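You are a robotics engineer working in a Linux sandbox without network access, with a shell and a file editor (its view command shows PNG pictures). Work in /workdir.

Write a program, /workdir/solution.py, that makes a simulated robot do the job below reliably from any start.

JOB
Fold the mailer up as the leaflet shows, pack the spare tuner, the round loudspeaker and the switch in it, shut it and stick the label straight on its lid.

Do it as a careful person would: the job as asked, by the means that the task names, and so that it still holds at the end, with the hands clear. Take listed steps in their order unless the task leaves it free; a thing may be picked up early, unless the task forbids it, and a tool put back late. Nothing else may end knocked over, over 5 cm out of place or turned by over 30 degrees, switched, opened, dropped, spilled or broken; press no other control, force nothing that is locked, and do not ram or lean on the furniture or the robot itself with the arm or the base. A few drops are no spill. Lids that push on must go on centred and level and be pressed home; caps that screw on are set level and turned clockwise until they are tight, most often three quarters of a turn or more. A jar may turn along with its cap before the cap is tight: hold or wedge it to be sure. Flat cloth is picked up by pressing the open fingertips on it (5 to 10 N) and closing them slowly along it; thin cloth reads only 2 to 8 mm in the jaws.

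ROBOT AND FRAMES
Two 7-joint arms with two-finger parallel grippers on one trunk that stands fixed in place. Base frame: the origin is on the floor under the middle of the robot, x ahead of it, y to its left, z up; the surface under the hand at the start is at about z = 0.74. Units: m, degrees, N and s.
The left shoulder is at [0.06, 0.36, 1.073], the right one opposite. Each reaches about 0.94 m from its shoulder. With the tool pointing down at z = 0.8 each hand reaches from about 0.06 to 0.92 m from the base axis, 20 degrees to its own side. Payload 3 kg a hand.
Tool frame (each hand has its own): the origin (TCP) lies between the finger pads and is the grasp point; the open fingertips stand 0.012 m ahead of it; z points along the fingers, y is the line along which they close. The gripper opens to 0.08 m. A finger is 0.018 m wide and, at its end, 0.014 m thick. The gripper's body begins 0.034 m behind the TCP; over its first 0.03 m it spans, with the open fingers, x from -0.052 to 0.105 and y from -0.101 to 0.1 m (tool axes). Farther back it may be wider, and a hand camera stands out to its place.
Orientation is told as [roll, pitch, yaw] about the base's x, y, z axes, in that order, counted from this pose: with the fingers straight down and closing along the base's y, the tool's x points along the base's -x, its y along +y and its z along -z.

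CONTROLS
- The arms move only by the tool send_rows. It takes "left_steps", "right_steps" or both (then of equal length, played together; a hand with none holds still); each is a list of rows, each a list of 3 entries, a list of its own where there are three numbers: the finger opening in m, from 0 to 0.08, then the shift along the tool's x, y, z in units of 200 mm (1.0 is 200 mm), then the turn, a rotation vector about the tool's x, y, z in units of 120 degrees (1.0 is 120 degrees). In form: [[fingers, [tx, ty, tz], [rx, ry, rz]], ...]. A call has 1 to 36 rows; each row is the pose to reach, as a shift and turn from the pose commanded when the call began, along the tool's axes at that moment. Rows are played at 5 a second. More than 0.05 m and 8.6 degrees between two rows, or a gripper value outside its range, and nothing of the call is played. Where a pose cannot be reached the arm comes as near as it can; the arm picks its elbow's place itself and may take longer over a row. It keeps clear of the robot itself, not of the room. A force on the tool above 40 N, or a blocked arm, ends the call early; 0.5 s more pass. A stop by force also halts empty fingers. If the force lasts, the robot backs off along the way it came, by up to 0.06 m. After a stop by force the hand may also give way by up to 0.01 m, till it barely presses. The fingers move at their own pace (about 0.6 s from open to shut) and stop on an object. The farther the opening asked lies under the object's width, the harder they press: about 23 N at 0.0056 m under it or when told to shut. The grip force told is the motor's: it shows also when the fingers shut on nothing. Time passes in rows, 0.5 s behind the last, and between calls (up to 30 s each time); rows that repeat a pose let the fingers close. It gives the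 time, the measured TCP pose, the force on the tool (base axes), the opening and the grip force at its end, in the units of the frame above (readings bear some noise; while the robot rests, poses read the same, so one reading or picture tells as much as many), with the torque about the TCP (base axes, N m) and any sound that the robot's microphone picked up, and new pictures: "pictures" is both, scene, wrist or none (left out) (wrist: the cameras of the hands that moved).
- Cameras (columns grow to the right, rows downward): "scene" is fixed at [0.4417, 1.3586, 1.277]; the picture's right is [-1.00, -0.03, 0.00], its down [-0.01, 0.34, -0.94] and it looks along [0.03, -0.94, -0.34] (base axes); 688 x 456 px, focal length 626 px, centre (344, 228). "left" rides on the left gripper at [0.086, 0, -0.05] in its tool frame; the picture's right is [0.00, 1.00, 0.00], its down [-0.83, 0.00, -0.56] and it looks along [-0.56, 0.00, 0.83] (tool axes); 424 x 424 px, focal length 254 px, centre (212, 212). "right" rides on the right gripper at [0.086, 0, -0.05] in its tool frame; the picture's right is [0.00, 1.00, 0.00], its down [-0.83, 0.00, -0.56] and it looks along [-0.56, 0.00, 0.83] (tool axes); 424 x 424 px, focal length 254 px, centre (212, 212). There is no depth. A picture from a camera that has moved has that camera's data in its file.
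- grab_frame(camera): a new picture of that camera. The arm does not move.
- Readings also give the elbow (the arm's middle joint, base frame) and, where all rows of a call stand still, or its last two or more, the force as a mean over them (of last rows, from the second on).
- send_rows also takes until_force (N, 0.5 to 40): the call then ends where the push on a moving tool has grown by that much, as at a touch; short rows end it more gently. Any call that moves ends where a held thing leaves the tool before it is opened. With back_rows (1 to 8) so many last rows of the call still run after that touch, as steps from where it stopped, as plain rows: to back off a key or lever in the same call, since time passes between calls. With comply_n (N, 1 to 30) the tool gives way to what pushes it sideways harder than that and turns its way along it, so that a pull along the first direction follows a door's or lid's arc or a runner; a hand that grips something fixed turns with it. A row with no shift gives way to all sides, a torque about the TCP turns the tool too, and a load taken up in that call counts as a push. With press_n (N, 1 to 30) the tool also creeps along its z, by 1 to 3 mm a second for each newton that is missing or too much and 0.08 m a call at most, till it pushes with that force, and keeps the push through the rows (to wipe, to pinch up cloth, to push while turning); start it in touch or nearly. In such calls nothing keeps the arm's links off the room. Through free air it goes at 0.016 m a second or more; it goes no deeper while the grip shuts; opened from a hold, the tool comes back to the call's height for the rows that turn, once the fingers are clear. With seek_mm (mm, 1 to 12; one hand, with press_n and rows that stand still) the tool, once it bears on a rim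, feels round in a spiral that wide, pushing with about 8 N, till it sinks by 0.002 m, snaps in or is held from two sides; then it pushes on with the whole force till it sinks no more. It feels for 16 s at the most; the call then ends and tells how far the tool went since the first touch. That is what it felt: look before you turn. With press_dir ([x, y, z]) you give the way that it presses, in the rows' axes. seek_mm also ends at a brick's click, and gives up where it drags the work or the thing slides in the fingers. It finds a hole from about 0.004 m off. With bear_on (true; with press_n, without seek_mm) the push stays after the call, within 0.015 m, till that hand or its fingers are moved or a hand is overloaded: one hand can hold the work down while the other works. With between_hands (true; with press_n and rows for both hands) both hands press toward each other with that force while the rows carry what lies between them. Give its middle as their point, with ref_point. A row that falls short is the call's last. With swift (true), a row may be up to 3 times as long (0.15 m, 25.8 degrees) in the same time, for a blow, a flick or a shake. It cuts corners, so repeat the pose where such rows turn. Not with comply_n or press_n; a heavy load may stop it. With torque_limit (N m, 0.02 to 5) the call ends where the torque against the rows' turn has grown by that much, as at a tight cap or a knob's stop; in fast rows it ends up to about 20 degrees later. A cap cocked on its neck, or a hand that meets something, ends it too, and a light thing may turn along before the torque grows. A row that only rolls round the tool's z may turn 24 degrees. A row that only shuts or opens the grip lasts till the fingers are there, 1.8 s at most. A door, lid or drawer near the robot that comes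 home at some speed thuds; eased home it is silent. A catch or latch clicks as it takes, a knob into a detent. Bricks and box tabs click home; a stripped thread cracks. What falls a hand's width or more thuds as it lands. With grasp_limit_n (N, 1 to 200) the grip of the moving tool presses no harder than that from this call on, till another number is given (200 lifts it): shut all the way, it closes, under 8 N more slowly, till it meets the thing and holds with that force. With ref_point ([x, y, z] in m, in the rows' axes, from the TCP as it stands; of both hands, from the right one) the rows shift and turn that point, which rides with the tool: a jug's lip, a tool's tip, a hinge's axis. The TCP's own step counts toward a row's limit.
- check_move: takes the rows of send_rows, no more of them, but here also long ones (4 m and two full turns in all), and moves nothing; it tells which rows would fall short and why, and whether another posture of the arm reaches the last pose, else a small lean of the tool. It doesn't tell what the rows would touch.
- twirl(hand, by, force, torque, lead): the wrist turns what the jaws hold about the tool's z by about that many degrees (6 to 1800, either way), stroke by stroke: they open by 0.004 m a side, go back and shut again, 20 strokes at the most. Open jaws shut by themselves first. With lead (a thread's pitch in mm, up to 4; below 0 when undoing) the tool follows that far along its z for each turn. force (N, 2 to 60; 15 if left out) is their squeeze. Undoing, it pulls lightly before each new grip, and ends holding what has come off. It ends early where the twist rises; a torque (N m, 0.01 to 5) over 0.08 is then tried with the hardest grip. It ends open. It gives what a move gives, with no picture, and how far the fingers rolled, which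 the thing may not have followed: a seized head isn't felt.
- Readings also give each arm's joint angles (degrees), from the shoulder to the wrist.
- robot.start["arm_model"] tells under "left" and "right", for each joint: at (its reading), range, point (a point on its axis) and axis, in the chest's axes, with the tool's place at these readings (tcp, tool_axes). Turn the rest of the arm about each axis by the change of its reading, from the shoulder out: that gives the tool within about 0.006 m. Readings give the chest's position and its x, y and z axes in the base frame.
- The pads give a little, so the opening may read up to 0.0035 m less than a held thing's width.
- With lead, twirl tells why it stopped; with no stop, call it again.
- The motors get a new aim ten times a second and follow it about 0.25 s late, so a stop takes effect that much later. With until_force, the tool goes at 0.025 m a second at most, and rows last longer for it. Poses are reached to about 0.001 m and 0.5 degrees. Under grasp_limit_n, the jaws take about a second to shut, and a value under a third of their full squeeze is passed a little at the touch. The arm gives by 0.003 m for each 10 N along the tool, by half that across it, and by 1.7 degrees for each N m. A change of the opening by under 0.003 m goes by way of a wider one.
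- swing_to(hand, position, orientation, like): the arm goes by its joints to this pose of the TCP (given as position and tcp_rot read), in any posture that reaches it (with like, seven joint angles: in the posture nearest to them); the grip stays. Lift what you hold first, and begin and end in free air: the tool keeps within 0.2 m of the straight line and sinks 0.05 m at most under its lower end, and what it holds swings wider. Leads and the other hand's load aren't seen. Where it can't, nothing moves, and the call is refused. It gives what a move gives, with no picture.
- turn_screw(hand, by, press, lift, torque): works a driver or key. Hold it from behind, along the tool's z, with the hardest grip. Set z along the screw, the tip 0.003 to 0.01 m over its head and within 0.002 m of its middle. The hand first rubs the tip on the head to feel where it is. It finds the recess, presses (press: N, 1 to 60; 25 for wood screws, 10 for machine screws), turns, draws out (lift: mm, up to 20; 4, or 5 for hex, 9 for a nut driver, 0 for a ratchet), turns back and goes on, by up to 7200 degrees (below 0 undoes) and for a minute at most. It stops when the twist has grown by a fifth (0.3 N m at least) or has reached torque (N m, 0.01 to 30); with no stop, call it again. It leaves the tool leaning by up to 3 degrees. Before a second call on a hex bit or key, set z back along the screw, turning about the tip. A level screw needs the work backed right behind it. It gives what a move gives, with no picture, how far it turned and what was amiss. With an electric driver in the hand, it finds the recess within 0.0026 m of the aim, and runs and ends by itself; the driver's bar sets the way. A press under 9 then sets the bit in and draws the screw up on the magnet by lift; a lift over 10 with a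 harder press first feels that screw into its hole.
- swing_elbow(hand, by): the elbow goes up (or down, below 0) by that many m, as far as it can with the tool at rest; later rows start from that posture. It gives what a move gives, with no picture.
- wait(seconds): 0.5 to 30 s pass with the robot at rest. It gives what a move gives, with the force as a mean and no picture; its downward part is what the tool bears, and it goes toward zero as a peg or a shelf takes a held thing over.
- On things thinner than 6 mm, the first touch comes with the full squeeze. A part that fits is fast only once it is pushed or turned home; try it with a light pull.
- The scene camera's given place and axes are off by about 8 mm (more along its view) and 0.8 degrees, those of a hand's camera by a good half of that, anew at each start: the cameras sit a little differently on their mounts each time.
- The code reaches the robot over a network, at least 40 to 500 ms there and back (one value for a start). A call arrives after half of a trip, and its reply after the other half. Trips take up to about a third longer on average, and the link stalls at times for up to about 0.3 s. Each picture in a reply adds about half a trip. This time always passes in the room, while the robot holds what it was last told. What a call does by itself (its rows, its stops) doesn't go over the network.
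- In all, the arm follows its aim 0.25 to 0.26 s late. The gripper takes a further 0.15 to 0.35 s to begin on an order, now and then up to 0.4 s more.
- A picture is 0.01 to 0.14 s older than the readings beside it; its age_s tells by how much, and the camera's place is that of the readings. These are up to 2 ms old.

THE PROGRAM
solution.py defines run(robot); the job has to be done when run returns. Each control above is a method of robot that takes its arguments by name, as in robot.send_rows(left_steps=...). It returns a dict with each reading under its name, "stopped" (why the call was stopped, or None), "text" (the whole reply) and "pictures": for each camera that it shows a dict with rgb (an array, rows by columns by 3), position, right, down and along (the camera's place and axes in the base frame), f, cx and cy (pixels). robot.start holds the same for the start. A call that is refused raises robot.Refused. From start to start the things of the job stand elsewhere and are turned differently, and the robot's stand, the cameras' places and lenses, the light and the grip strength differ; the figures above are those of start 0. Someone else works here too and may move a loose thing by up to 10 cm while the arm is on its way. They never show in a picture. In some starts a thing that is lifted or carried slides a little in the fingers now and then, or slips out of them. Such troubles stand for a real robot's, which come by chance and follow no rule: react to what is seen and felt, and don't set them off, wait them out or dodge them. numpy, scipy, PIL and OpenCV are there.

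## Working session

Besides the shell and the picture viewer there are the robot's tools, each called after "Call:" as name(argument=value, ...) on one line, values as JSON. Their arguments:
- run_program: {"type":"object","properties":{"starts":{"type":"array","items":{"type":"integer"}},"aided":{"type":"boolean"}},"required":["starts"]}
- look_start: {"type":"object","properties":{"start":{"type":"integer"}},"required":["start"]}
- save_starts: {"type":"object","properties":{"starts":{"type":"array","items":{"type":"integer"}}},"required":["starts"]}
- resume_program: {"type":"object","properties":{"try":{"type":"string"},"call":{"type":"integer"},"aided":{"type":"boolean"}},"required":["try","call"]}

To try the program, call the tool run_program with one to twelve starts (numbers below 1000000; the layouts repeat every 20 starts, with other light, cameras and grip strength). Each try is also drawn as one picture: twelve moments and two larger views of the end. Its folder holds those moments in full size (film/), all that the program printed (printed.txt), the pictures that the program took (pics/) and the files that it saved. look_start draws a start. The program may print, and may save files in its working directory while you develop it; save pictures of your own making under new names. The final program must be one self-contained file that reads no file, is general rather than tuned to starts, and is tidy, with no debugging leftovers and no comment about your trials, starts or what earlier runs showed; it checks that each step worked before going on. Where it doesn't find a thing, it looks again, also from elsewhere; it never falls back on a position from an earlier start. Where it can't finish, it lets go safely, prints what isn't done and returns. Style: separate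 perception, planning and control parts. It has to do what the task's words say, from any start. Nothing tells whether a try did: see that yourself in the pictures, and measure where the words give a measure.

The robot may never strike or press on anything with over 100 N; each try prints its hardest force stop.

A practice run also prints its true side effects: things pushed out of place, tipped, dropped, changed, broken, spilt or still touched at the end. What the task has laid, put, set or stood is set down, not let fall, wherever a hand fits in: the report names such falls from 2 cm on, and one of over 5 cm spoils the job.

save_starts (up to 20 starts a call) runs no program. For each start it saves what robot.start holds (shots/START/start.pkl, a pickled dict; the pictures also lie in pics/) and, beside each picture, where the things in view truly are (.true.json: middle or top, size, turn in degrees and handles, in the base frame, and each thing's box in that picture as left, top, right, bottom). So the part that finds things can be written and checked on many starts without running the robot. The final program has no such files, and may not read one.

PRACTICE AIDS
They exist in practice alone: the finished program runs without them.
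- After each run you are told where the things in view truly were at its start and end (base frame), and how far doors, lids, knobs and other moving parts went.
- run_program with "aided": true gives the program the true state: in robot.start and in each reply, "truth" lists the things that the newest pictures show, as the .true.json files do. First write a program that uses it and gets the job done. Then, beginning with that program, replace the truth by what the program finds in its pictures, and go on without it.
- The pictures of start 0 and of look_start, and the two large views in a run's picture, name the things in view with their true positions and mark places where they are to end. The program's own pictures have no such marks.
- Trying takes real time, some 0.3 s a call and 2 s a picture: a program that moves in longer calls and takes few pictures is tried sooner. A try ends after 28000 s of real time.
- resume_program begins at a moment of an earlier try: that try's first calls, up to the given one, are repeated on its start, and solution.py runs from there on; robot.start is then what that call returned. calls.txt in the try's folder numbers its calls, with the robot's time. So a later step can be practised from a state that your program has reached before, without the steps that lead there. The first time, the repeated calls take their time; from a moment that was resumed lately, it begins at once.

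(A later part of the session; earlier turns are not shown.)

```bash
cd /workdir; ls runs | tail -5; wc -l src/*.py; ls dev; grep -n "def " src/steps.py
```

```text
082_start30
083_start14
083_start18
083_start19
083_start30
   125 src/ctl.py
   229 src/geom.py
   292 src/percep.py
   519 src/plan.py
   780 src/steps.py
  1945 total
build.py
cal.py
cal2.py
clear.py
dbg.py
dry.py
dryall.sh
ed.py
fs.py
hinges.py
last.sh
lg.sh
lib.py
looks.py
lv.sh
maps.py
matplotlib_free.py
mk.py
mont.py
pl.py
rect.py
rooms.pkl
rooms.py
sum.sh
summ.py
t1.py
t2.py
t3.py
x0.py
x1.py
x10.py
x11.py
x12.py
x13.py
x2.py
x3.py
x4.py
x5.py
x6.py
x7.py
x8.py
x9.py
6:    def __init__(self, robot):
14:    def here(self, hand):
17:    def force(self, hand):
20:    def go(self, paths, **options):
26:    def shift(self, hand, x=0.0, y=0.0, z=0.0, grip=None, **options):
29:    def rise(self, hand):
38:    def withdraw(self):
45:    def outline(self, hand):
48:    def postures(self, hand, poses):
51:    def sweeps_clear(self, hand, joints):
61:    def travel(self, hand, pose, joints, splits=3):
72:    def hover(self, hand, path, later=(), partner=None):
90:    def enter(self, hand, path, later=(), partner=None):
94:    def reach(self, options, partner=None):
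104:    def pair_up(self, ways):
121:    def park(self, hand, beside=None):
140:    def sight(self, hand, target, distance, posture):
154:    def picture(self, hand):
160:    def press(self, hand, pose, newtons=20.0):
170:    def take_wall(self, hand, hold, work, thickness=CARD):
184:    def grip_wall(self, hand, hold, thickness=CARD, then=(), partner=None):
192:    def check_grip(self, hand, least, most, what):
196:    def let_go(self, hand):
200:    def retreat(self):
215:    def __init__(self, robot):
220:    def survey(self):
234:    def furnish(self, board, label, leaflet, edge):
241:    def locate(self, hand, doubtful=()):
258:    def feel_rim(self, hand, newtons, steps):
268:    def prise_front_wall(self):
270:        def poses(stages, y=0.0, z=0.0):
292:    def raise_front_wall(self):
307:    def raise_back_wall(self):
309:        def carried(angle):
312:        def push(angle, gap=0.0):
346:    def fold_ears(self, side):
365:    def close_side(self, side):
407:    def roll(self, side, stages, pitch=0.0):
411:    def lock(self, side):
413:        def pinch(z, **options):
435:    def seat_side(self, side):
451:    def level(self, points):
459:    def find_parts(self):
461:        def look(names, middle, reach, pitch):
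478:    def make_room(self, point):
490:    def pack(self):
508:    def fuller(self):
516:    def set_down(self, name, hand, carry):
533:    def pick_up(self, name, part):
552:    def fold_wing(self, side):
568:    def leave_side_wall(self, hand):
572:    def crease_tuck(self):
593:    def shut(self):
617:    def find_label(self, hand):
625:    def stick_label(self):
641:    def rehearse(self, grips):
653:    def meet_on_lid(self, hand, swing, lag=0.0):
664:    def peel_label(self, hand, path):
680:    def pull_free(self, hand, newtons):
696:    def lay_label(self, hand, pose, hold):
709:    def label_on_lid(self, hand):
721:    def dab_label(self):
738:    def attempt(self, title, action, goal, looker):
762:    def steps(self):
```

```bash
cd /workdir; grep -n "def \|^class " src/plan.py src/ctl.py; cat dev/t1.py dev/build.py
```

```text
src/plan.py:13:def hand_points(poses):
src/plan.py:23:def card_points(angles):
src/plan.py:28:class Room:
src/plan.py:31:    def __init__(self, wall_y):
src/plan.py:34:    def add(self, name, frame, half_x, half_y, height):
src/plan.py:37:    def clearance(self, points):
src/plan.py:49:    def crowding(self, points, origins, yaw):
src/plan.py:56:    def drag_path(self, points, start, goal):
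src/plan.py:81:def gap_between(arms, others, hands=False):
src/plan.py:89:def wrist_middle(hand, point):
src/plan.py:94:class ArmModel:
src/plan.py:97:    def __init__(self, start, hand):
src/plan.py:107:    def forward(self, joints):
src/plan.py:119:    def outline(self, joints):
src/plan.py:127:    def approach(self, joints, pose, rounds):
src/plan.py:139:    def strain(self, joints, points, jacobian, misfit, other, room):
src/plan.py:155:    def halfway(self, first, last):
src/plan.py:164:    def postures(self, poses, other, room):
src/plan.py:184:def stage_strain(room, models, stage):
src/plan.py:197:def dense(poses, step=35.0, angle=12.0):
src/plan.py:208:def raised(pose, height):
src/plan.py:212:def from_above(poses):
src/plan.py:216:def on_side(side, poses):
src/plan.py:225:def best_place(room, models, start, angles, work, avoid):
src/plan.py:227:    def nearness(place):
src/plan.py:251:def press_pose(x, y, posture, grip, z=CARD):
src/plan.py:257:def arc_point(crease, outward, angle, radius, under):
src/plan.py:264:def push_pose(crease, outward, length, angle, posture, grip, gap=0.0, depth=9.0):
src/plan.py:276:def prise_pose(angle, radius, x, azimuth):
src/plan.py:282:def wall_sweep(x, azimuth):
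src/plan.py:286:def prise_ways():
src/plan.py:295:def sweep_ways():
src/plan.py:302:def share_out(room, models, box, ways):
src/plan.py:313:def ear_pose(wall, angle, gap=0.0):
src/plan.py:329:def rolled(pose, angle):
src/plan.py:335:def flap_pose(angle, gap=0.0):
src/plan.py:341:def roll_pose(angle, grip, pitch=0.0):
src/plan.py:349:def pinch_pose(z):
src/plan.py:353:def front_hold(hand, x, lean):
src/plan.py:358:def side_hold(hand):
src/plan.py:362:def back_wall_pose(angle, gap=0.0):
src/plan.py:377:def carry_path(hand, name, grip, part, box):
src/plan.py:403:def part_grips(room, models, name, part, box):
src/plan.py:416:def in_the_way(box, point):
src/plan.py:422:def lid_point(lid, along, outside=0.0, x=0.0, tuck=None):
src/plan.py:430:def wing_pose(angle, gap=0.0):
src/plan.py:439:def fork_pose(angle, grip):
src/plan.py:450:def tuck_pose(lid, tuck, gap=0.0):
src/plan.py:459:def lid_pose(lid, gap=0.0):
src/plan.py:468:def label_pose(slope, swing, grip, bend):
src/plan.py:477:def label_approach(slope, swing):
src/plan.py:488:def label_work(hand, swing):
src/plan.py:495:def label_path(slope, swing, label):
src/plan.py:502:def label_grips(room, models, label, box):
src/plan.py:517:def view_pose(target, distance, posture):
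src/ctl.py:3:class Trouble(Exception):
src/ctl.py:7:class Arms:
src/ctl.py:10:    def __init__(self, robot):
src/ctl.py:18:    def note(self, reply):
src/ctl.py:24:    def pose(self, hand):
src/ctl.py:33:    def opening(self, hand):
src/ctl.py:36:    def force(self, hand):
src/ctl.py:39:    def rows(self, paths, speed, spin):
src/ctl.py:58:    def steps(self, hand, rows):
src/ctl.py:64:    def move(self, paths, speed=200.0, spin=35.0, rest=0, **options):
src/ctl.py:93:    def can_follow(self, hand, path):
src/ctl.py:102:    def wait(self, seconds):
src/ctl.py:106:    def look(self, camera):
src/ctl.py:109:    def joints(self, hand):
src/ctl.py:112:    def swing(self, hand, pose, joints):
def run(robot):
    job = begin(robot); steps = job.steps(); names = [s[0] for s in steps]
    try:
        if not STATE:
            job.survey()
            if TRUTH: log('   survey', offset(job))
        for s in steps[names.index(STATE['name']) if STATE else 0:]:
            mark(job, s[0])
            if UNTIL and UNTIL in s[0]: return
            job.attempt(*s)
        mark(job, 'end')
    except Trouble as e:
        log('GAVE UP', e)
    job.retreat()
import sys,json,glob
# build.py tail.py [until=title] [run:start:title ...]
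tail=sys.argv[1]; sts=[]; until=None
for a in sys.argv[2:]:
    if a.startswith('until='): until=a[6:]; continue
    r,s,t=a.split(':'); d=glob.glob(f'/workdir/runs/{int(r):03d}_start{s}')+glob.glob(f'/workdir/runs/{int(r):03d}_start{s}_*'); d=d[0]
    st=[json.loads(l) for l in open(d+'/marks.txt') if t in json.loads(l)['name']][0]; sts.append(st)
    print('resume',d.replace('/workdir/',''),st['call'],st['name'])
parts=[open(f'/workdir/src/{n}.py').read() for n in('geom','percep','plan','ctl','steps')]
src=''.join(parts)+f'\nSTATES={sts!r}\nUNTIL={until!r}\n'+open('/workdir/dev/dbg.py').read()+open(tail).read()
compile(src,'s','exec'); open('/workdir/solution.py','w').write(src)
```

```bash
cd /workdir; cat src/steps.py | sed -n 1,270p
```

```text
class Worker:
    """Moves the hands in the mailer's frame, drags the mailer about and takes pictures."""

    def __init__(self, robot):
        self.arms = Arms(robot)
        self.models = {hand: ArmModel(robot.start, hand) for hand in HANDS}
        self.mounts = {hand: np.zeros(len(MOUNT_SPREAD)) for hand in HANDS}
        self.room = Room(min(-460, 1000 * robot.start['right_elbow'][1] - 130))
        self.box, self.angles = Frame((450, 0, TABLE), -90), {}
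        self.failed_at, self.tried = [], []

    def here(self, hand):
        return self.box.local(self.arms.aim[hand])

    def force(self, hand):
        return self.box.axes.T @ self.arms.force(hand)

    def go(self, paths, **options):
        """Move along paths given in the mailer's frame."""
        stopped = self.arms.move({hand: self.box.place(path) for hand, path in paths.items()}, **options)
        if stopped:
            raise Trouble(stopped)

    def shift(self, hand, x=0.0, y=0.0, z=0.0, grip=None, **options):
        self.go({hand: shifted(self.here(hand), x, y, z, grip)}, **options)

    def rise(self, hand):
        """Draw the hand straight up, as far as the arm can; set upright where it can't otherwise."""
        for lean in (1, 0):
            aim = self.arms.aim[hand]
            if aim[2] > TABLE + HIGH - 1 or not self.arms.move({hand: raised(aim, TABLE + HIGH) * (1, 1, 1, 1, lean, lean, 1)}):
                return
        if self.here(hand)[2] < 120:
            raise Trouble(f'the {hand} hand is stuck')

    def withdraw(self):
        """Draw both hands up; the higher one goes first, and out of the other's way."""
        first, second = sorted(HANDS, key=lambda hand: -self.arms.aim[hand][2])
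        if self.here(second)[2] < HIGH - 1:
            self.park(first)
            self.rise(second)

    def outline(self, hand):
        return self.models[hand].outline(self.arms.joints(hand))

    def postures(self, hand, poses):
        return self.models[hand].postures(poses, self.outline(OTHER[hand]), self.room)

    def sweeps_clear(self, hand, joints):
        """Whether the joints can go straight to these angles: with the tool neither sinking nor straying, and clear of all."""
        track = np.linspace(self.arms.joints(hand), joints, 20)
        balls, tool = self.models[hand].outline(track), self.models[hand].forward(track)[0][:, 7]
        astray = np.linalg.norm(tool[:, None] - np.linspace(tool[0], tool[-1], 20), axis=2).min(1).max()
        card = np.linalg.norm(balls[:, :, None] - self.box.to_base(card_points(self.angles)), axis=3).min(2) - 10
        gaps = (np.minimum(self.room.clearance(balls), card) - BALLS).min(1)
        return (astray < 180 and tool[:, 2].min() > tool[[0, -1], 2].min() - 42
                and gaps.min() > min(35, gaps[0] - 10, gaps[-1] - 10))

    def travel(self, hand, pose, joints, splits=3):
        """Swing to a pose of the base frame; where there is no clear way, by postures in between, at last in a line."""
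        if (splits < 2 or self.sweeps_clear(hand, joints)) and self.arms.swing(hand, pose, joints):
            return
        log('   split', hand, splits)
        if splits:
            self.travel(hand, *self.models[hand].halfway(self.arms.joints(hand), joints), splits - 1)
            self.travel(hand, pose, joints, splits - 1)
        elif self.arms.move({hand: np.r_[pose[:6], self.arms.aim[hand][6]]}):
            raise Trouble(f'the {hand} arm finds no way')

    def hover(self, hand, path, later=(), partner=None):
        """Go high above the path's start, in a posture that can follow it and leaves room for the partner's path."""
        self.rise(hand)
        poses = from_above(self.box.place([*path, *later]))
        ways = self.postures(hand, poses)
        if partner is not None:
            other, work = self.models[OTHER[hand]], from_above(partner)
            ways = [(strain + other.postures(work, self.models[hand].outline(joints[-1]), self.room)[0][0], joints)
                    for strain, joints in ways]
            ways.sort(key=lambda way: way[0])
        self.planned(hand, ways[0][1][0], ways[0][0])
        for strain, joints in ways:
            if strain < ways[0][0] + 25:
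                self.travel(hand, poses[0], joints[0])
                if self.arms.can_follow(hand, poses[1:len(path) + 1]):
                    return
        raise Trouble(f'the {hand} arm cannot follow its path from any posture')

    def enter(self, hand, path, later=(), partner=None):
        self.hover(hand, path, later, partner)
        self.go({hand: [shifted(path[0], z=25), path[0]]})

    def reach(self, options, partner=None):
        """Go above the first of these paths, each a hand and poses of the base frame, that its arm can follow."""
        for k, (hand, path) in enumerate(options):
            model = self.models[hand]
            self.park(OTHER[hand], model.outline(model.postures(from_above(path), None, self.room)[0][1][::3]))
            with suppress(Trouble):
                self.hover(hand, self.box.local(path), partner=partner)
                return k
        raise Trouble('no hand reaches it')

    def pair_up(self, ways):
        """In the easiest of these ways, one hand holds the blank down; tell the other hand and the start of its path."""
        costs = share_out(self.room, self.models, self.box, ways)
        for _ in range(5):
            self.tried.append(min(costs, key=lambda way: costs[way] + 3 * self.tried.count(way) * (1 + costs[way] / 5)))
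            holder, (hold, path) = self.tried[-1][0], ways[self.tried[-1][1]]
            try:
                self.park(OTHER[holder])
                self.enter(holder, [shifted(hold, z=6)], partner=self.box.place(path))
                self.enter(OTHER[holder], path)
            except Trouble:
                self.withdraw()
                continue
            self.press(holder, hold, 24)
            return OTHER[holder], path[0]
        raise Trouble('the hands are in each other\'s way')

    def park(self, hand, beside=None):
        """Draw the hand straight up, then away from the mailer, and from where the other arm is going to be."""
        self.rise(hand)
        away = self.arms.aim[hand][:2] - self.box.origin[:2]
        if beside is None and np.linalg.norm(away) > 335 and SIDE[hand] * away[1] < -150:
            return
        other, options = self.outline(OTHER[hand]), []
        other = other if beside is None else np.r_[other, beside]
        points = [self.box.origin + (350 * cos(angle), -SIDE[hand] * 350 * sin(angle), HIGH + 30) for angle in (105, 90, 120, 70)]
        for point in (*points, vec(300, -SIDE[hand] * 430, 1200), vec(550, -SIDE[hand] * 430, 1250)):
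            pose = np.r_[point, wrist_middle(hand, point) - 45 * SIDE[hand], 0, 0, 80]
            strain, joints = self.models[hand].postures([pose], other, self.room)[0]
            if beside is not None:
                strain += np.exp((70 - gap_between(self.models[hand].outline(joints), beside, True)[0]) / 25)
            options.append((strain, pose, joints[0]))
            if strain < 1:
                break
        self.travel(hand, *min(options, key=lambda option: option[0])[1:])

    def sight(self, hand, target, distance, posture):
        """Take a picture of a point from about this posture; from farther back where the arm would strain."""
        back = np.r_[SHOULDER[hand] - target[:2], 0]
        axis, options = np.cross((0, 0, 1), back) / np.linalg.norm(back), []
        for lean, swing in ((0, 0), (12, 0), (0, 30), (0, -30), (24, 0), (12, 30), (12, -30), (-12, 0), (24, 30), (24, -30)):
            pose = swung(view_pose(target, distance, posture + vec(swing, 0, 0)), target, axis, lean)
            strain, joints = self.postures(hand, [pose])[0]
            options.append((strain + 0.3 * len(options), pose, joints[0]))
            if strain < 1.5:
                break
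        self.rise(hand)
        self.travel(hand, *min(options, key=lambda option: option[0])[1:])
        return self.picture(hand)

    def picture(self, hand):
        if self.arms.aim[hand][6] < 80:
            self.shift(hand, grip=80, rest=2)
        self.arms.wait(0.5)
        return View(self.arms.look(hand), self.mounts[hand])

    def press(self, hand, pose, newtons=20.0):
        """Set the fingertips down from just above, and lower them till they bear with this force."""
        self.go({hand: shifted(pose, z=-newtons / 5)}, speed=7, rest=2)
        for _ in range(4):
            missing = newtons - self.force(hand)[2]
            if abs(missing) < 0.8 + newtons / 8:
                break
            self.shift(hand, z=-np.clip(0.35 * missing, -3, 4), speed=7, rest=2)
        self.report('pressed', hand)

    def take_wall(self, hand, hold, work, thickness=CARD):
        """Grip a wall, and drag the mailer to where there is room for the work that follows."""
        goal = best_place(self.room, self.models, self.box, self.angles, work, self.failed_at)
        load = np.r_[card_points(self.angles), hand_points([hold])]
        frames = self.room.drag_path(load, self.box, goal)
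        partner = goal.place(work[0][OTHER[hand]]) if OTHER[hand] in work[0] else None
        self.park(OTHER[hand])
        later = [*[frame.place(hold) for frame in frames], *goal.place(work[0].get(hand, [hold]))]
        self.grip_wall(hand, hold, thickness, self.box.local(later), partner)
        self.go({hand: self.box.local([frame.place(self.here(hand)) for frame in frames])}, speed=80, spin=20)
        self.box = goal
        self.check_grip(hand, thickness - 2, thickness + 3, 'the wall')
        self.report('dragged', hand)

    def grip_wall(self, hand, hold, thickness=CARD, then=(), partner=None):
        path = [shifted(hold, z=35), hold, *then]
        self.enter(hand, path, [raised(path[-1], HIGH - 60), path[-1]], partner)
        self.go({hand: hold}, speed=80)
        self.shift(hand, grip=0, rest=3)
        self.report('gripped', hand)
        self.check_grip(hand, thickness - 2, thickness + 3, 'the wall')

    def check_grip(self, hand, least, most, what):
        if not least < self.arms.opening(hand) < most:
            raise Trouble(f'the {hand} hand does not hold {what}')

    def let_go(self, hand):
        self.shift(hand, grip=40, rest=2)
        self.shift(hand, y=-8, z=60)

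    def retreat(self):
        """Let go of whatever the hands hold or bear on, and draw them up."""
        for hand in HANDS:
            aim = self.arms.aim[hand]
            if aim[6] == 0 and self.arms.opening(hand) > 16:
                self.arms.move({hand: np.r_[aim[:2], TABLE + 18, aim[3:]]}, until_force=4)
            if aim[2] < TABLE + HIGH - 1:
                self.arms.move({hand: shifted(self.arms.aim[hand], z=2, grip=max(aim[6], 56))}, rest=2, grasp_limit_n=200)
        with suppress(Trouble):
            self.withdraw()


class Job(Worker):
    """The steps of the job, each with the look that checks it."""

    def __init__(self, robot):
        super().__init__(robot)
        self.board = self.label = None
        self.loose, self.carried, self.covered = list(PARTS), None, 0.0

    def survey(self):
        """Find what is on the table, and set both cameras right by the flat blank."""
        wide = [self.sight('left', vec(500, 300, TABLE), 520, (180, -10, 0)),
                self.sight('right', vec(470, -400, TABLE), 500, (180, -10, 20))]
        self.room.wall_y = table_edge(wide, 1, span(-900, -380, 4), span(380, 700, 10))
        self.box, close = find_blank(wide).frame, []
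        for hand in HANDS:
            self.park(OTHER[hand])
            for distance, posture in ((420, (180, -18, 0)), (400, (180 + 90 * SIDE[hand], -8, 0)), (420, (0, -22, 0))):
                close.append(self.sight(hand, self.box.to_base((0, 40, 0)), distance, posture))
        self.box = fit(close, find_blank(close[::3]), calibrate=True, radii=(9, 6, 4, 3, 2, 2)).frame
        self.furnish(find_board(wide).frame, find_label(wide).frame, find_leaflet(wide).frame,
                     table_edge(wide + close, 0, span(190, 420, 4), span(-400, 500, 10)))

    def furnish(self, board, label, leaflet, edge):
        self.board, self.label, self.room.leaflet, self.room.edge_x = board, label, leaflet, max(edge, STAND_X)
        self.room.add('board', board, 75, 120, BOARD.thickness)
        self.room.add('parts', board, 38, 105, 28)
        self.room.add('feeder', label.moved(y=50.6), 60, 59, FEEDER.thickness)
        self.room.add('label', label, LABEL_X, LABEL_Y, FEEDER.thickness)

    def locate(self, hand, doubtful=()):
        """Measure where the mailer stands, and how the doubtful creases are bent."""
        for hand, distance in ((hand, 400), (OTHER[hand], 470), (hand, 540)):
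            try:
                self.park(OTHER[hand])
                views = [self.sight(hand, self.box.to_base((0, 30, 20)), distance, posture)
                         for posture in ((180, 5, 0), (180 + 90 * SIDE[hand], 5, 0))]
            except Trouble:
                continue
            mailer = find_mailer(views, Thing(MAILER, self.box, self.angles), doubtful)
            self.located(views, mailer)
            if agreement(views, mailer) > 0.55:
                self.box = mailer.frame
                self.angles.update({name: mailer.angles.get(name, 0.0) for name in (*doubtful, 'back wall')})
                return
        raise Trouble('the mailer is not to be made out')

    def feel_rim(self, hand, newtons, steps):
        """Step towards the lid till the fingers push with this force; tell whether they do."""
        for _ in range(steps):
            self.report('edge', hand)
            missing = newtons + self.force(hand)[1]
            if missing < 1.5:
                return True
            self.shift(hand, y=min(0.45 * missing, 3.5), speed=5, rest=2)
        return False

    def prise_front_wall(self):
        """Bring the fingertips, just over the table, against the wall's rim, and lift it by friction."""
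        def poses(stages, y=0.0, z=0.0):
```

```bash
cd /workdir; cat src/steps.py | sed -n 448,780p
```

```text
        log('   clicks', self.arms.clicks)
        self.arms.clicks = 0

    def level(self, points):
        """How high the ground is at these places; not a number where no loose part can lie."""
        on_board = (np.abs(self.board.to_local(points)[:, :2]) < (75, 120)).all(1)
        in_mailer = (np.abs(self.box.to_local(points)[:, :2]) < (BASE_X, BASE_Y)).all(1)
        near = np.minimum(*(np.linalg.norm(points - frame.origin, axis=1) for frame in (self.box, self.board))) < 300
        free = near & ~in_mailer & (points[:, 0] > self.room.edge_x) & (self.room.clearance(points + (0, 0, 60)) > 15)
        return np.where(on_board | free, TABLE + BOARD.thickness * on_board, np.nan)

    def find_parts(self):
        """The loose parts on the board; failing that, one round the mailer or the board, seen from afar and from near."""
        def look(names, middle, reach, pitch):
            views = [self.sight('left', middle, 340, (azimuth, pitch, 0)) for azimuth in (180, 90)]
            return {name: part for name in names if (part := find_part(views, name, middle, reach, self.level))}

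        parts = look(self.loose, self.board.origin, 190, -10)
        for place in (*self.box.to_base([(-240, -20, 0), (150, -20, 0), (-200, 180, 0), (0, 130, 0)]), self.board.origin):
            if parts:
                break
            with suppress(Trouble):
                view = self.sight('left', np.r_[min(place[0], 640), place[1:]], 470, (180, -12, 0))
                for name in self.loose:
                    if not parts and (hint := spot_part([view], name, place, 320, self.level)):
                        parts = look([name], hint.frame.origin, 24, -18)
        if not parts:
            raise Trouble('not to be seen: ' + ', '.join(self.loose))
        return parts

    def make_room(self, point):
        """Drag the mailer away from a point that a hand has to reach down to."""
        hand = 'right' if self.box.to_local(point)[0] < 0 else 'left'
        hold = side_hold(hand)
        self.room.add('reach', Frame(point, self.box.yaw), 130, 130, 300)
        try:
            self.take_wall(hand, hold, [{hand: [hold]}, {'left': [make_pose((0, 0, 30), (-90, 0, 0), 60)]}], SIDE_WALL)
        finally:
            del self.room.blocks['reach']
        self.leave_side_wall(hand)
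        self.park('right')

    def pack(self):
        """Pack the part that is nearest to the mailer, so that it isn't carried over another, and see that it lies there."""
        self.park('right')
        if not (self.carried and self.fuller()):
            parts, gate = self.find_parts(), self.box.to_base((-255, -40, 0))
            names = sorted(parts, key=lambda name: np.linalg.norm(parts[name].frame.origin - gate))
            self.carried = names[len(self.failed_at) // 2 % len(names)]
            part = parts[self.carried]
            if in_the_way(self.box, part.frame.origin):
                self.make_room(part.frame.origin)
            self.set_down(self.carried, *self.pick_up(self.carried, part))
            self.part_left(self.carried)
            self.locate('left')
            if not self.fuller():
                raise Trouble(f'the {self.carried} is not seen in the mailer')
        self.loose.remove(self.carried)
        self.carried = None

    def fuller(self):
        """Whether more of the mailer's floor is covered than at the last look."""
        self.park('right')
        view = self.sight('left', self.box.origin, 350, (self.box.yaw - 90, -15, 0))
        before, self.covered = self.covered, covered_area(view, self.box)
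        log('   covered', before, self.covered)
        return self.covered > before + 350

    def set_down(self, name, hand, carry):
        """Carry the part into the mailer, and feel for a spot where it reaches the floor; failing that, take it back."""
        self.go({hand: carry[1:-1]})
        for tried, (x, y) in enumerate(((0, 0), (0, -6), (0, 8), (-6, 0), (6, 0), (0, -12), (0, 16), (0, 0))):
            self.check_grip(hand, 16, 64, 'the ' + name)
            place = shifted(carry[-1], x, y)
            self.go({hand: raised(place, self.here(hand)[2])}, speed=25)
            self.arms.move({hand: self.box.place(place)}, until_force=4, rest=1)
            self.report('down', hand)
            if self.here(hand)[2] < place[2] + 8 + 2.5 * tried:
                self.shift(hand, grip=self.arms.opening(hand) + 6, rest=3)
                self.shift(hand, z=90, speed=80)
                return
            self.shift(hand, z=8, speed=40)
        self.go({hand: carry[-2:0:-1]})
        raise Trouble(f'the {name} does not go down into the mailer')

    def pick_up(self, name, part):
        """Grip the part in the way that suits the arms best; tell the hand, and the path on which to carry it."""
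        grips = part_grips(self.room, self.models, name, part, self.box)
        paths = [(hand, self.box.place(carry_path(hand, name, grip, part, self.box))) for hand, grip in grips]
        chosen = self.reach(paths)
        hand, grip = grips[chosen]
        self.go({hand: self.box.local(shifted(paths[chosen][1][0], z=90, grip=80))})
        part = confirm_part([self.picture(hand)], name, part)
        if not part:
            raise Trouble(f'the {name} has moved')
        self.part_seen(name, part)
        path = carry_path(hand, name, grip, part, self.box)
        self.go({hand: shifted(path[0], z=40)})
        self.go({hand: path[0]}, speed=25, rest=1, until_force=6)
        self.shift(hand, grip=0, rest=3)
        self.report('held', hand)
        self.check_grip(hand, 16, 64, 'the ' + name)
        return hand, shifted(path, grip=0)

    def fold_wing(self, side):
        anchor = OTHER[side]
        self.room.blocks.pop('parts', None)
        hold = side_hold(anchor)
        path = on_side(side, [shifted(wing_pose(0, 14), x=20), wing_pose(0, 14), *[wing_pose(angle) for angle in span(0, 160, 8)]])
        self.take_wall(anchor, hold, [{anchor: [hold], side: path[::3]}], SIDE_WALL)
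        self.shift(anchor, z=-2, speed=10)
        self.enter(side, path)
        self.go({side: path[1:]}, speed=70, rest=2)
        self.report('160', side + ' ' + anchor)
        self.arms.wait(8)
        self.go({side: on_side(side, [*[wing_pose(angle, 2) for angle in span(160, 80, 10)], wing_pose(80, 30)])}, speed=70)
        self.shift(side, x=30 * SIDE[side])
        self.leave_side_wall(anchor)
        self.angles[side + ' lid wing'] = 95

    def leave_side_wall(self, hand):
        self.shift(hand, grip=30, rest=2)
        self.shift(hand, y=-20, z=50)

    def crease_tuck(self):
        """Start the tuck flap's crease, at a place that has room for shutting and labelling too."""
        hold, path = side_hold('left'), [fork_pose(angle, 6) for angle in span(0, 80, 8)]
        work = [{'left': [hold], 'right': path[::3]}, {'left': [lid_pose(36, 8), lid_pose(90)]},
                {'right': [tuck_pose(*stage) for stage in (TUCK_ALONE + TUCK_GUIDED)[::2]]}]
        layer, _, swing = label_grips(self.room, self.models, self.label, Frame((480, 0, TABLE), -90))[0]
        self.take_wall('left', hold, [*work, label_work(layer, swing)], SIDE_WALL)
        self.shift('left', z=-2, speed=10)
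        self.enter('right', [shifted(path[0], z=55, grip=40), *path])
        self.go({'right': shifted(path[0], grip=40)}, speed=80)
        self.shift('right', grip=0, rest=3, speed=40)
        self.check_grip('right', 1, 6, 'the tuck flap')
        self.go({'right': path[0]}, rest=3)
        self.go({'right': path}, rest=4)
        self.report('80', 'left right')
        self.go({'right': path[:3:-1]})
        self.go({'right': fork_pose(36, 30)}, rest=2)
        self.shift('right', y=-35, z=48)
        self.leave_side_wall('left')
        self.angles['tuck flap'] = 31

    def shut(self):
        """One hand bends the tuck flap and steers it behind the front wall; the other brings the lid down."""
        self.park('left')
        self.enter('right', [tuck_pose(*TUCK_ALONE[0], 10), *[tuck_pose(*stage) for stage in TUCK_ALONE + TUCK_GUIDED]],
                   partner=self.box.place([lid_pose(68)]))
        lags = np.linspace(16 if self.failed_at else 0, 0, len(TUCK_ALONE))
        self.shift('right', y=lags[0])
        self.go({'right': [shifted(tuck_pose(*stage), y=lag) for stage, lag in zip(TUCK_ALONE, lags)]}, speed=50, rest=3)
        self.report('alone', 'right', 'scene')
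        if self.force('right')[2] < 1:
            raise Trouble('the fingers missed the tuck flap')
        self.enter('left', [lid_pose(36, 8)], later=[lid_pose(42)])
        for part in (TUCK_GUIDED[:3], TUCK_GUIDED[3:5], TUCK_GUIDED[5:]):
            self.go({'right': [tuck_pose(*stage) for stage in part], 'left': [lid_pose(lid) for lid, _ in part]}, speed=40, rest=2)
            self.report(part[-1], 'right left', 'scene')
        self.go({'right': shifted(self.here('right'), y=-12, z=6), 'left': lid_pose(72)}, speed=30, rest=2)
        self.go({'right': shifted(self.here('right'), y=-30, z=40), 'left': lid_pose(76)}, speed=60)
        for lid in (84, 90, 94):
            self.go({'left': lid_pose(lid)}, speed=20, rest=2)
            self.report(lid, 'left')
        self.arms.wait(10)
        self.shift('left', z=60, speed=30)
        self.angles.update({'back wall': 90, 'lid': 90, 'tuck flap': 90, 'left lid wing': 92, 'right lid wing': 92})

    def find_label(self, hand):
        for distance, posture in ((260, (180, -10, 0)), (420, (180, -10, 0)), (420, (270, -10, 0))):
            views = [self.sight(hand, self.label.origin, distance, posture)]
            label = confirm(views, find_label(views))
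            if label:
                return label.frame
        raise Trouble('the label is not to be seen')

    def stick_label(self):
        self.park('left')
        self.label = self.find_label('right')
        hand, slope, swing = self.rehearse(label_grips(self.room, self.models, self.label, self.box))
        path = self.box.local(label_path(slope, swing, self.label))
        self.go({hand: path[:2]})
        self.peel_label(hand, label_approach(slope, swing))
        self.go({hand: shifted(path[-2:], grip=0)}, speed=100)
        for lag in (0, -6, 6):
            with suppress(Trouble):
                self.lay_label(hand, *self.meet_on_lid(hand, swing, lag))
                if self.label_on_lid(OTHER[hand]):
                    return
            self.withdraw()
        raise Trouble('the label does not stay on the lid')

    def rehearse(self, grips):
        """A peeled label can't be put down: go through the motions first, and tell the grip with which they work."""
        for hand, slope, swing in grips:
            with suppress(Trouble):
                self.meet_on_lid(hand, swing)
                if np.linalg.norm(self.force(hand)) < 4:
                    self.withdraw()
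                    self.reach([(hand, label_path(slope, swing, self.label))])
                    return hand, slope, swing
            self.withdraw()
        raise Trouble('no hand reaches the label')

    def meet_on_lid(self, hand, swing, lag=0.0):
        """Trail the label onto the lid, and bring the other hand over it; tell the hands' poses for laying."""
        work = label_work(hand, swing)
        pose, hold = work[hand][0], shifted(work[OTHER[hand]][0], y=lag)
        self.reach([(hand, self.box.place([shifted(pose, y=20, z=45), pose]))], self.box.place([hold]))
        self.go({hand: shifted(pose, y=20, z=45)}, speed=100)
        self.go({hand: [shifted(pose, y=20, z=24), shifted(pose, y=9, z=7), pose]}, speed=15, rest=2)
        self.label_report('laid', hand, self.box.moved(*LABEL_PLACE.origin))
        self.enter(OTHER[hand], [shifted(hold, y=30, z=25), shifted(hold, z=6)])
        return pose, hold

    def peel_label(self, hand, path):
        """Pinch the label's jutting edge and draw it up; a label that creeps in the jaws for long is pinched anew."""
        path = self.box.local(self.label.place(path))
        self.go({hand: path[:2]})
        self.go({hand: path[2:]}, speed=20, rest=2)
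        for _ in range(5):
            for grip in (9, 4, 0):
                self.go({hand: shifted(path[-1], grip=grip)}, speed=10, rest=3)
            self.label_report('gripped', hand)
            if self.pull_free(hand, 4.5):
                self.shift(hand, z=50, until_force=6)
                self.label_report('up', hand)
                return
            self.shift(hand, z=-2, grip=9, rest=3)
        raise Trouble('the label does not come off its liner')

    def pull_free(self, hand, newtons):
        """Keep up a pull that is too light to tip the feeder; tell whether the label has come off."""
        bottom, felt = self.here(hand)[2], False
        for _ in range(32):
            force = self.force(hand)
            slack = np.linalg.norm(force) < 1.5
            if slack and self.here(hand)[2] > bottom + 8:
                if not felt:
                    raise Trouble('the fingers missed the label')
                return True
            felt = felt or force[2] < -2
            self.shift(hand, *0.25 * (force + (0, 0, newtons)), speed=10)
            self.arms.wait(0.5 if slack else 4)
            self.label_report('pull', hand, None, False)
        return False

    def lay_label(self, hand, pose, hold):
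        """The other hand presses the label's far part on, so that the pad comes off its glue."""
        presser = OTHER[hand]
        self.go({presser: shifted(hold, z=6)}, speed=40)
        self.press(presser, hold, 9)
        self.go({hand: shifted(pose, z=2, grip=6)}, speed=20, rest=3)
        self.go({hand: [shifted(pose, y=-back, z=2 + 0.7 * back, grip=6) for back in (1, 2, 4, 8, 16, 25)]}, speed=6, rest=2)
        self.label_report('off', hand, self.box.moved(*LABEL_PLACE.origin))
        self.shift(presser, z=30, speed=40)
        self.shift(hand, y=-20, z=30)
        self.park(presser)
        self.park(hand)

    def label_on_lid(self, hand):
        """Where the label lies on the lid, if it does."""
        self.park(OTHER[hand])
        place = self.box.moved(*LABEL_PLACE.origin)
        for distance, posture in ((300, (180, -10, 0)), (380, (180 + 90 * SIDE[hand], -10, 0))):
            views = [self.sight(hand, place.origin, distance, posture)]
            label = confirm(views, narrow(views, Thing(LABEL, place), 40, 30, 3))
            if label:
                log('   label at', place.to_local(label.frame.origin), round(label.frame.yaw - place.yaw, 1))
                return label.frame
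        return None

    def dab_label(self):
        """Press the label on all over, and measure how straight it lies."""
        hand = 'left' if self.box.origin[1] > 0 else 'right'
        label = self.label_on_lid(hand) or self.box.moved(*LABEL_PLACE.origin)
        spots = self.box.local(label.place([press_pose(x, y, (-90, 0, 0), 0, 0) for y in (21, 0, -21) for x in (0, -26, 26)]))
        self.enter(hand, shifted(spots, z=12))
        for spot in spots:
            self.go({hand: [raised(self.here(hand), spot[2] + 12), shifted(spot, z=12), shifted(spot, z=3)]}, speed=60)
            self.press(hand, spot, 11)
        self.shift(hand, z=40, speed=40)
        self.label_report('dabbed', hand, self.box.moved(*LABEL_PLACE.origin))
        label = self.label_on_lid(hand)
        if not label:
            raise Trouble('the label is not seen on the lid')
        if abs(skew := wrap(label.yaw - self.box.yaw)) > 4:
            print(f'not done: the label sticks {abs(skew):.0f} degrees askew')

    def attempt(self, title, action, goal, looker):
        """Do a step and look at the result, till the creases named in the goal stand within their bounds."""
        self.failed_at, self.tried, look = [], [], goal is not None
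        goal = goal or {}
        for _ in range(6):
            trouble = None
            try:
                action()
                self.withdraw()
            except (Trouble, self.arms.robot.Refused) as error:
                trouble = error
                log('TROUBLE', error, self.arms.joints('left'), self.arms.joints('right'))
                self.retreat()
            if look or trouble:
                self.locate(looker, goal)
            wrong = [name for name, (low, high) in goal.items() if not low < self.angles[name] < high]
            if not wrong and not trouble:
                return
            print(f'{title}: {trouble or "not as it should be: " + ", ".join(wrong)}')
            if goal and not wrong:
                return
            self.failed_at.append(self.box)
        raise Trouble('six attempts failed')

    def steps(self):
        """Per step: its title, its action, the bounds of the crease angles after it, and the hand that looks at them."""
        steps = [('start the front crease', self.prise_front_wall, {'front wall': (10, 110)}, 'left'),
                 ('raise the front wall', self.raise_front_wall, {'front wall': (68, 110)}, 'left'),
                 ('raise the back wall', self.raise_back_wall, {'back wall': (66, 100)}, 'left')]
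        for side in ('right', 'left'):
            goal = {f'{side} {wall} ear': (65, 135) for wall in ('front', 'back')}
            steps.append((f'fold the {side} ears', partial(self.fold_ears, side), goal, 'right'))
        for side in ('right', 'left'):
            steps.append((f'close the {side} side', partial(self.close_side, side), {side + ' outer wall': (78, 102)}, 'left'))
            steps.append((f'press the {side} side home', partial(self.seat_side, side), None, 'left'))
        steps.append(('press the right side down again', partial(self.seat_side, 'right'), {}, 'left'))
        steps += [(f'pack the {which} part', self.pack, None, 'left') for which in ('first', 'second', 'third')]
        steps += [(f'fold the {side} wing', partial(self.fold_wing, side), {side + ' lid wing': (70, 125)}, 'left')
                  for side in HANDS]
        return steps + [('crease the tuck flap', self.crease_tuck, {}, 'right'),
                        ('shut the lid', self.shut, {'lid': (72, 105)}, 'right'),
                        ('stick the label on', self.stick_label, None, 'right'),
                        ('press the label down', self.dab_label, None, 'right')]
```

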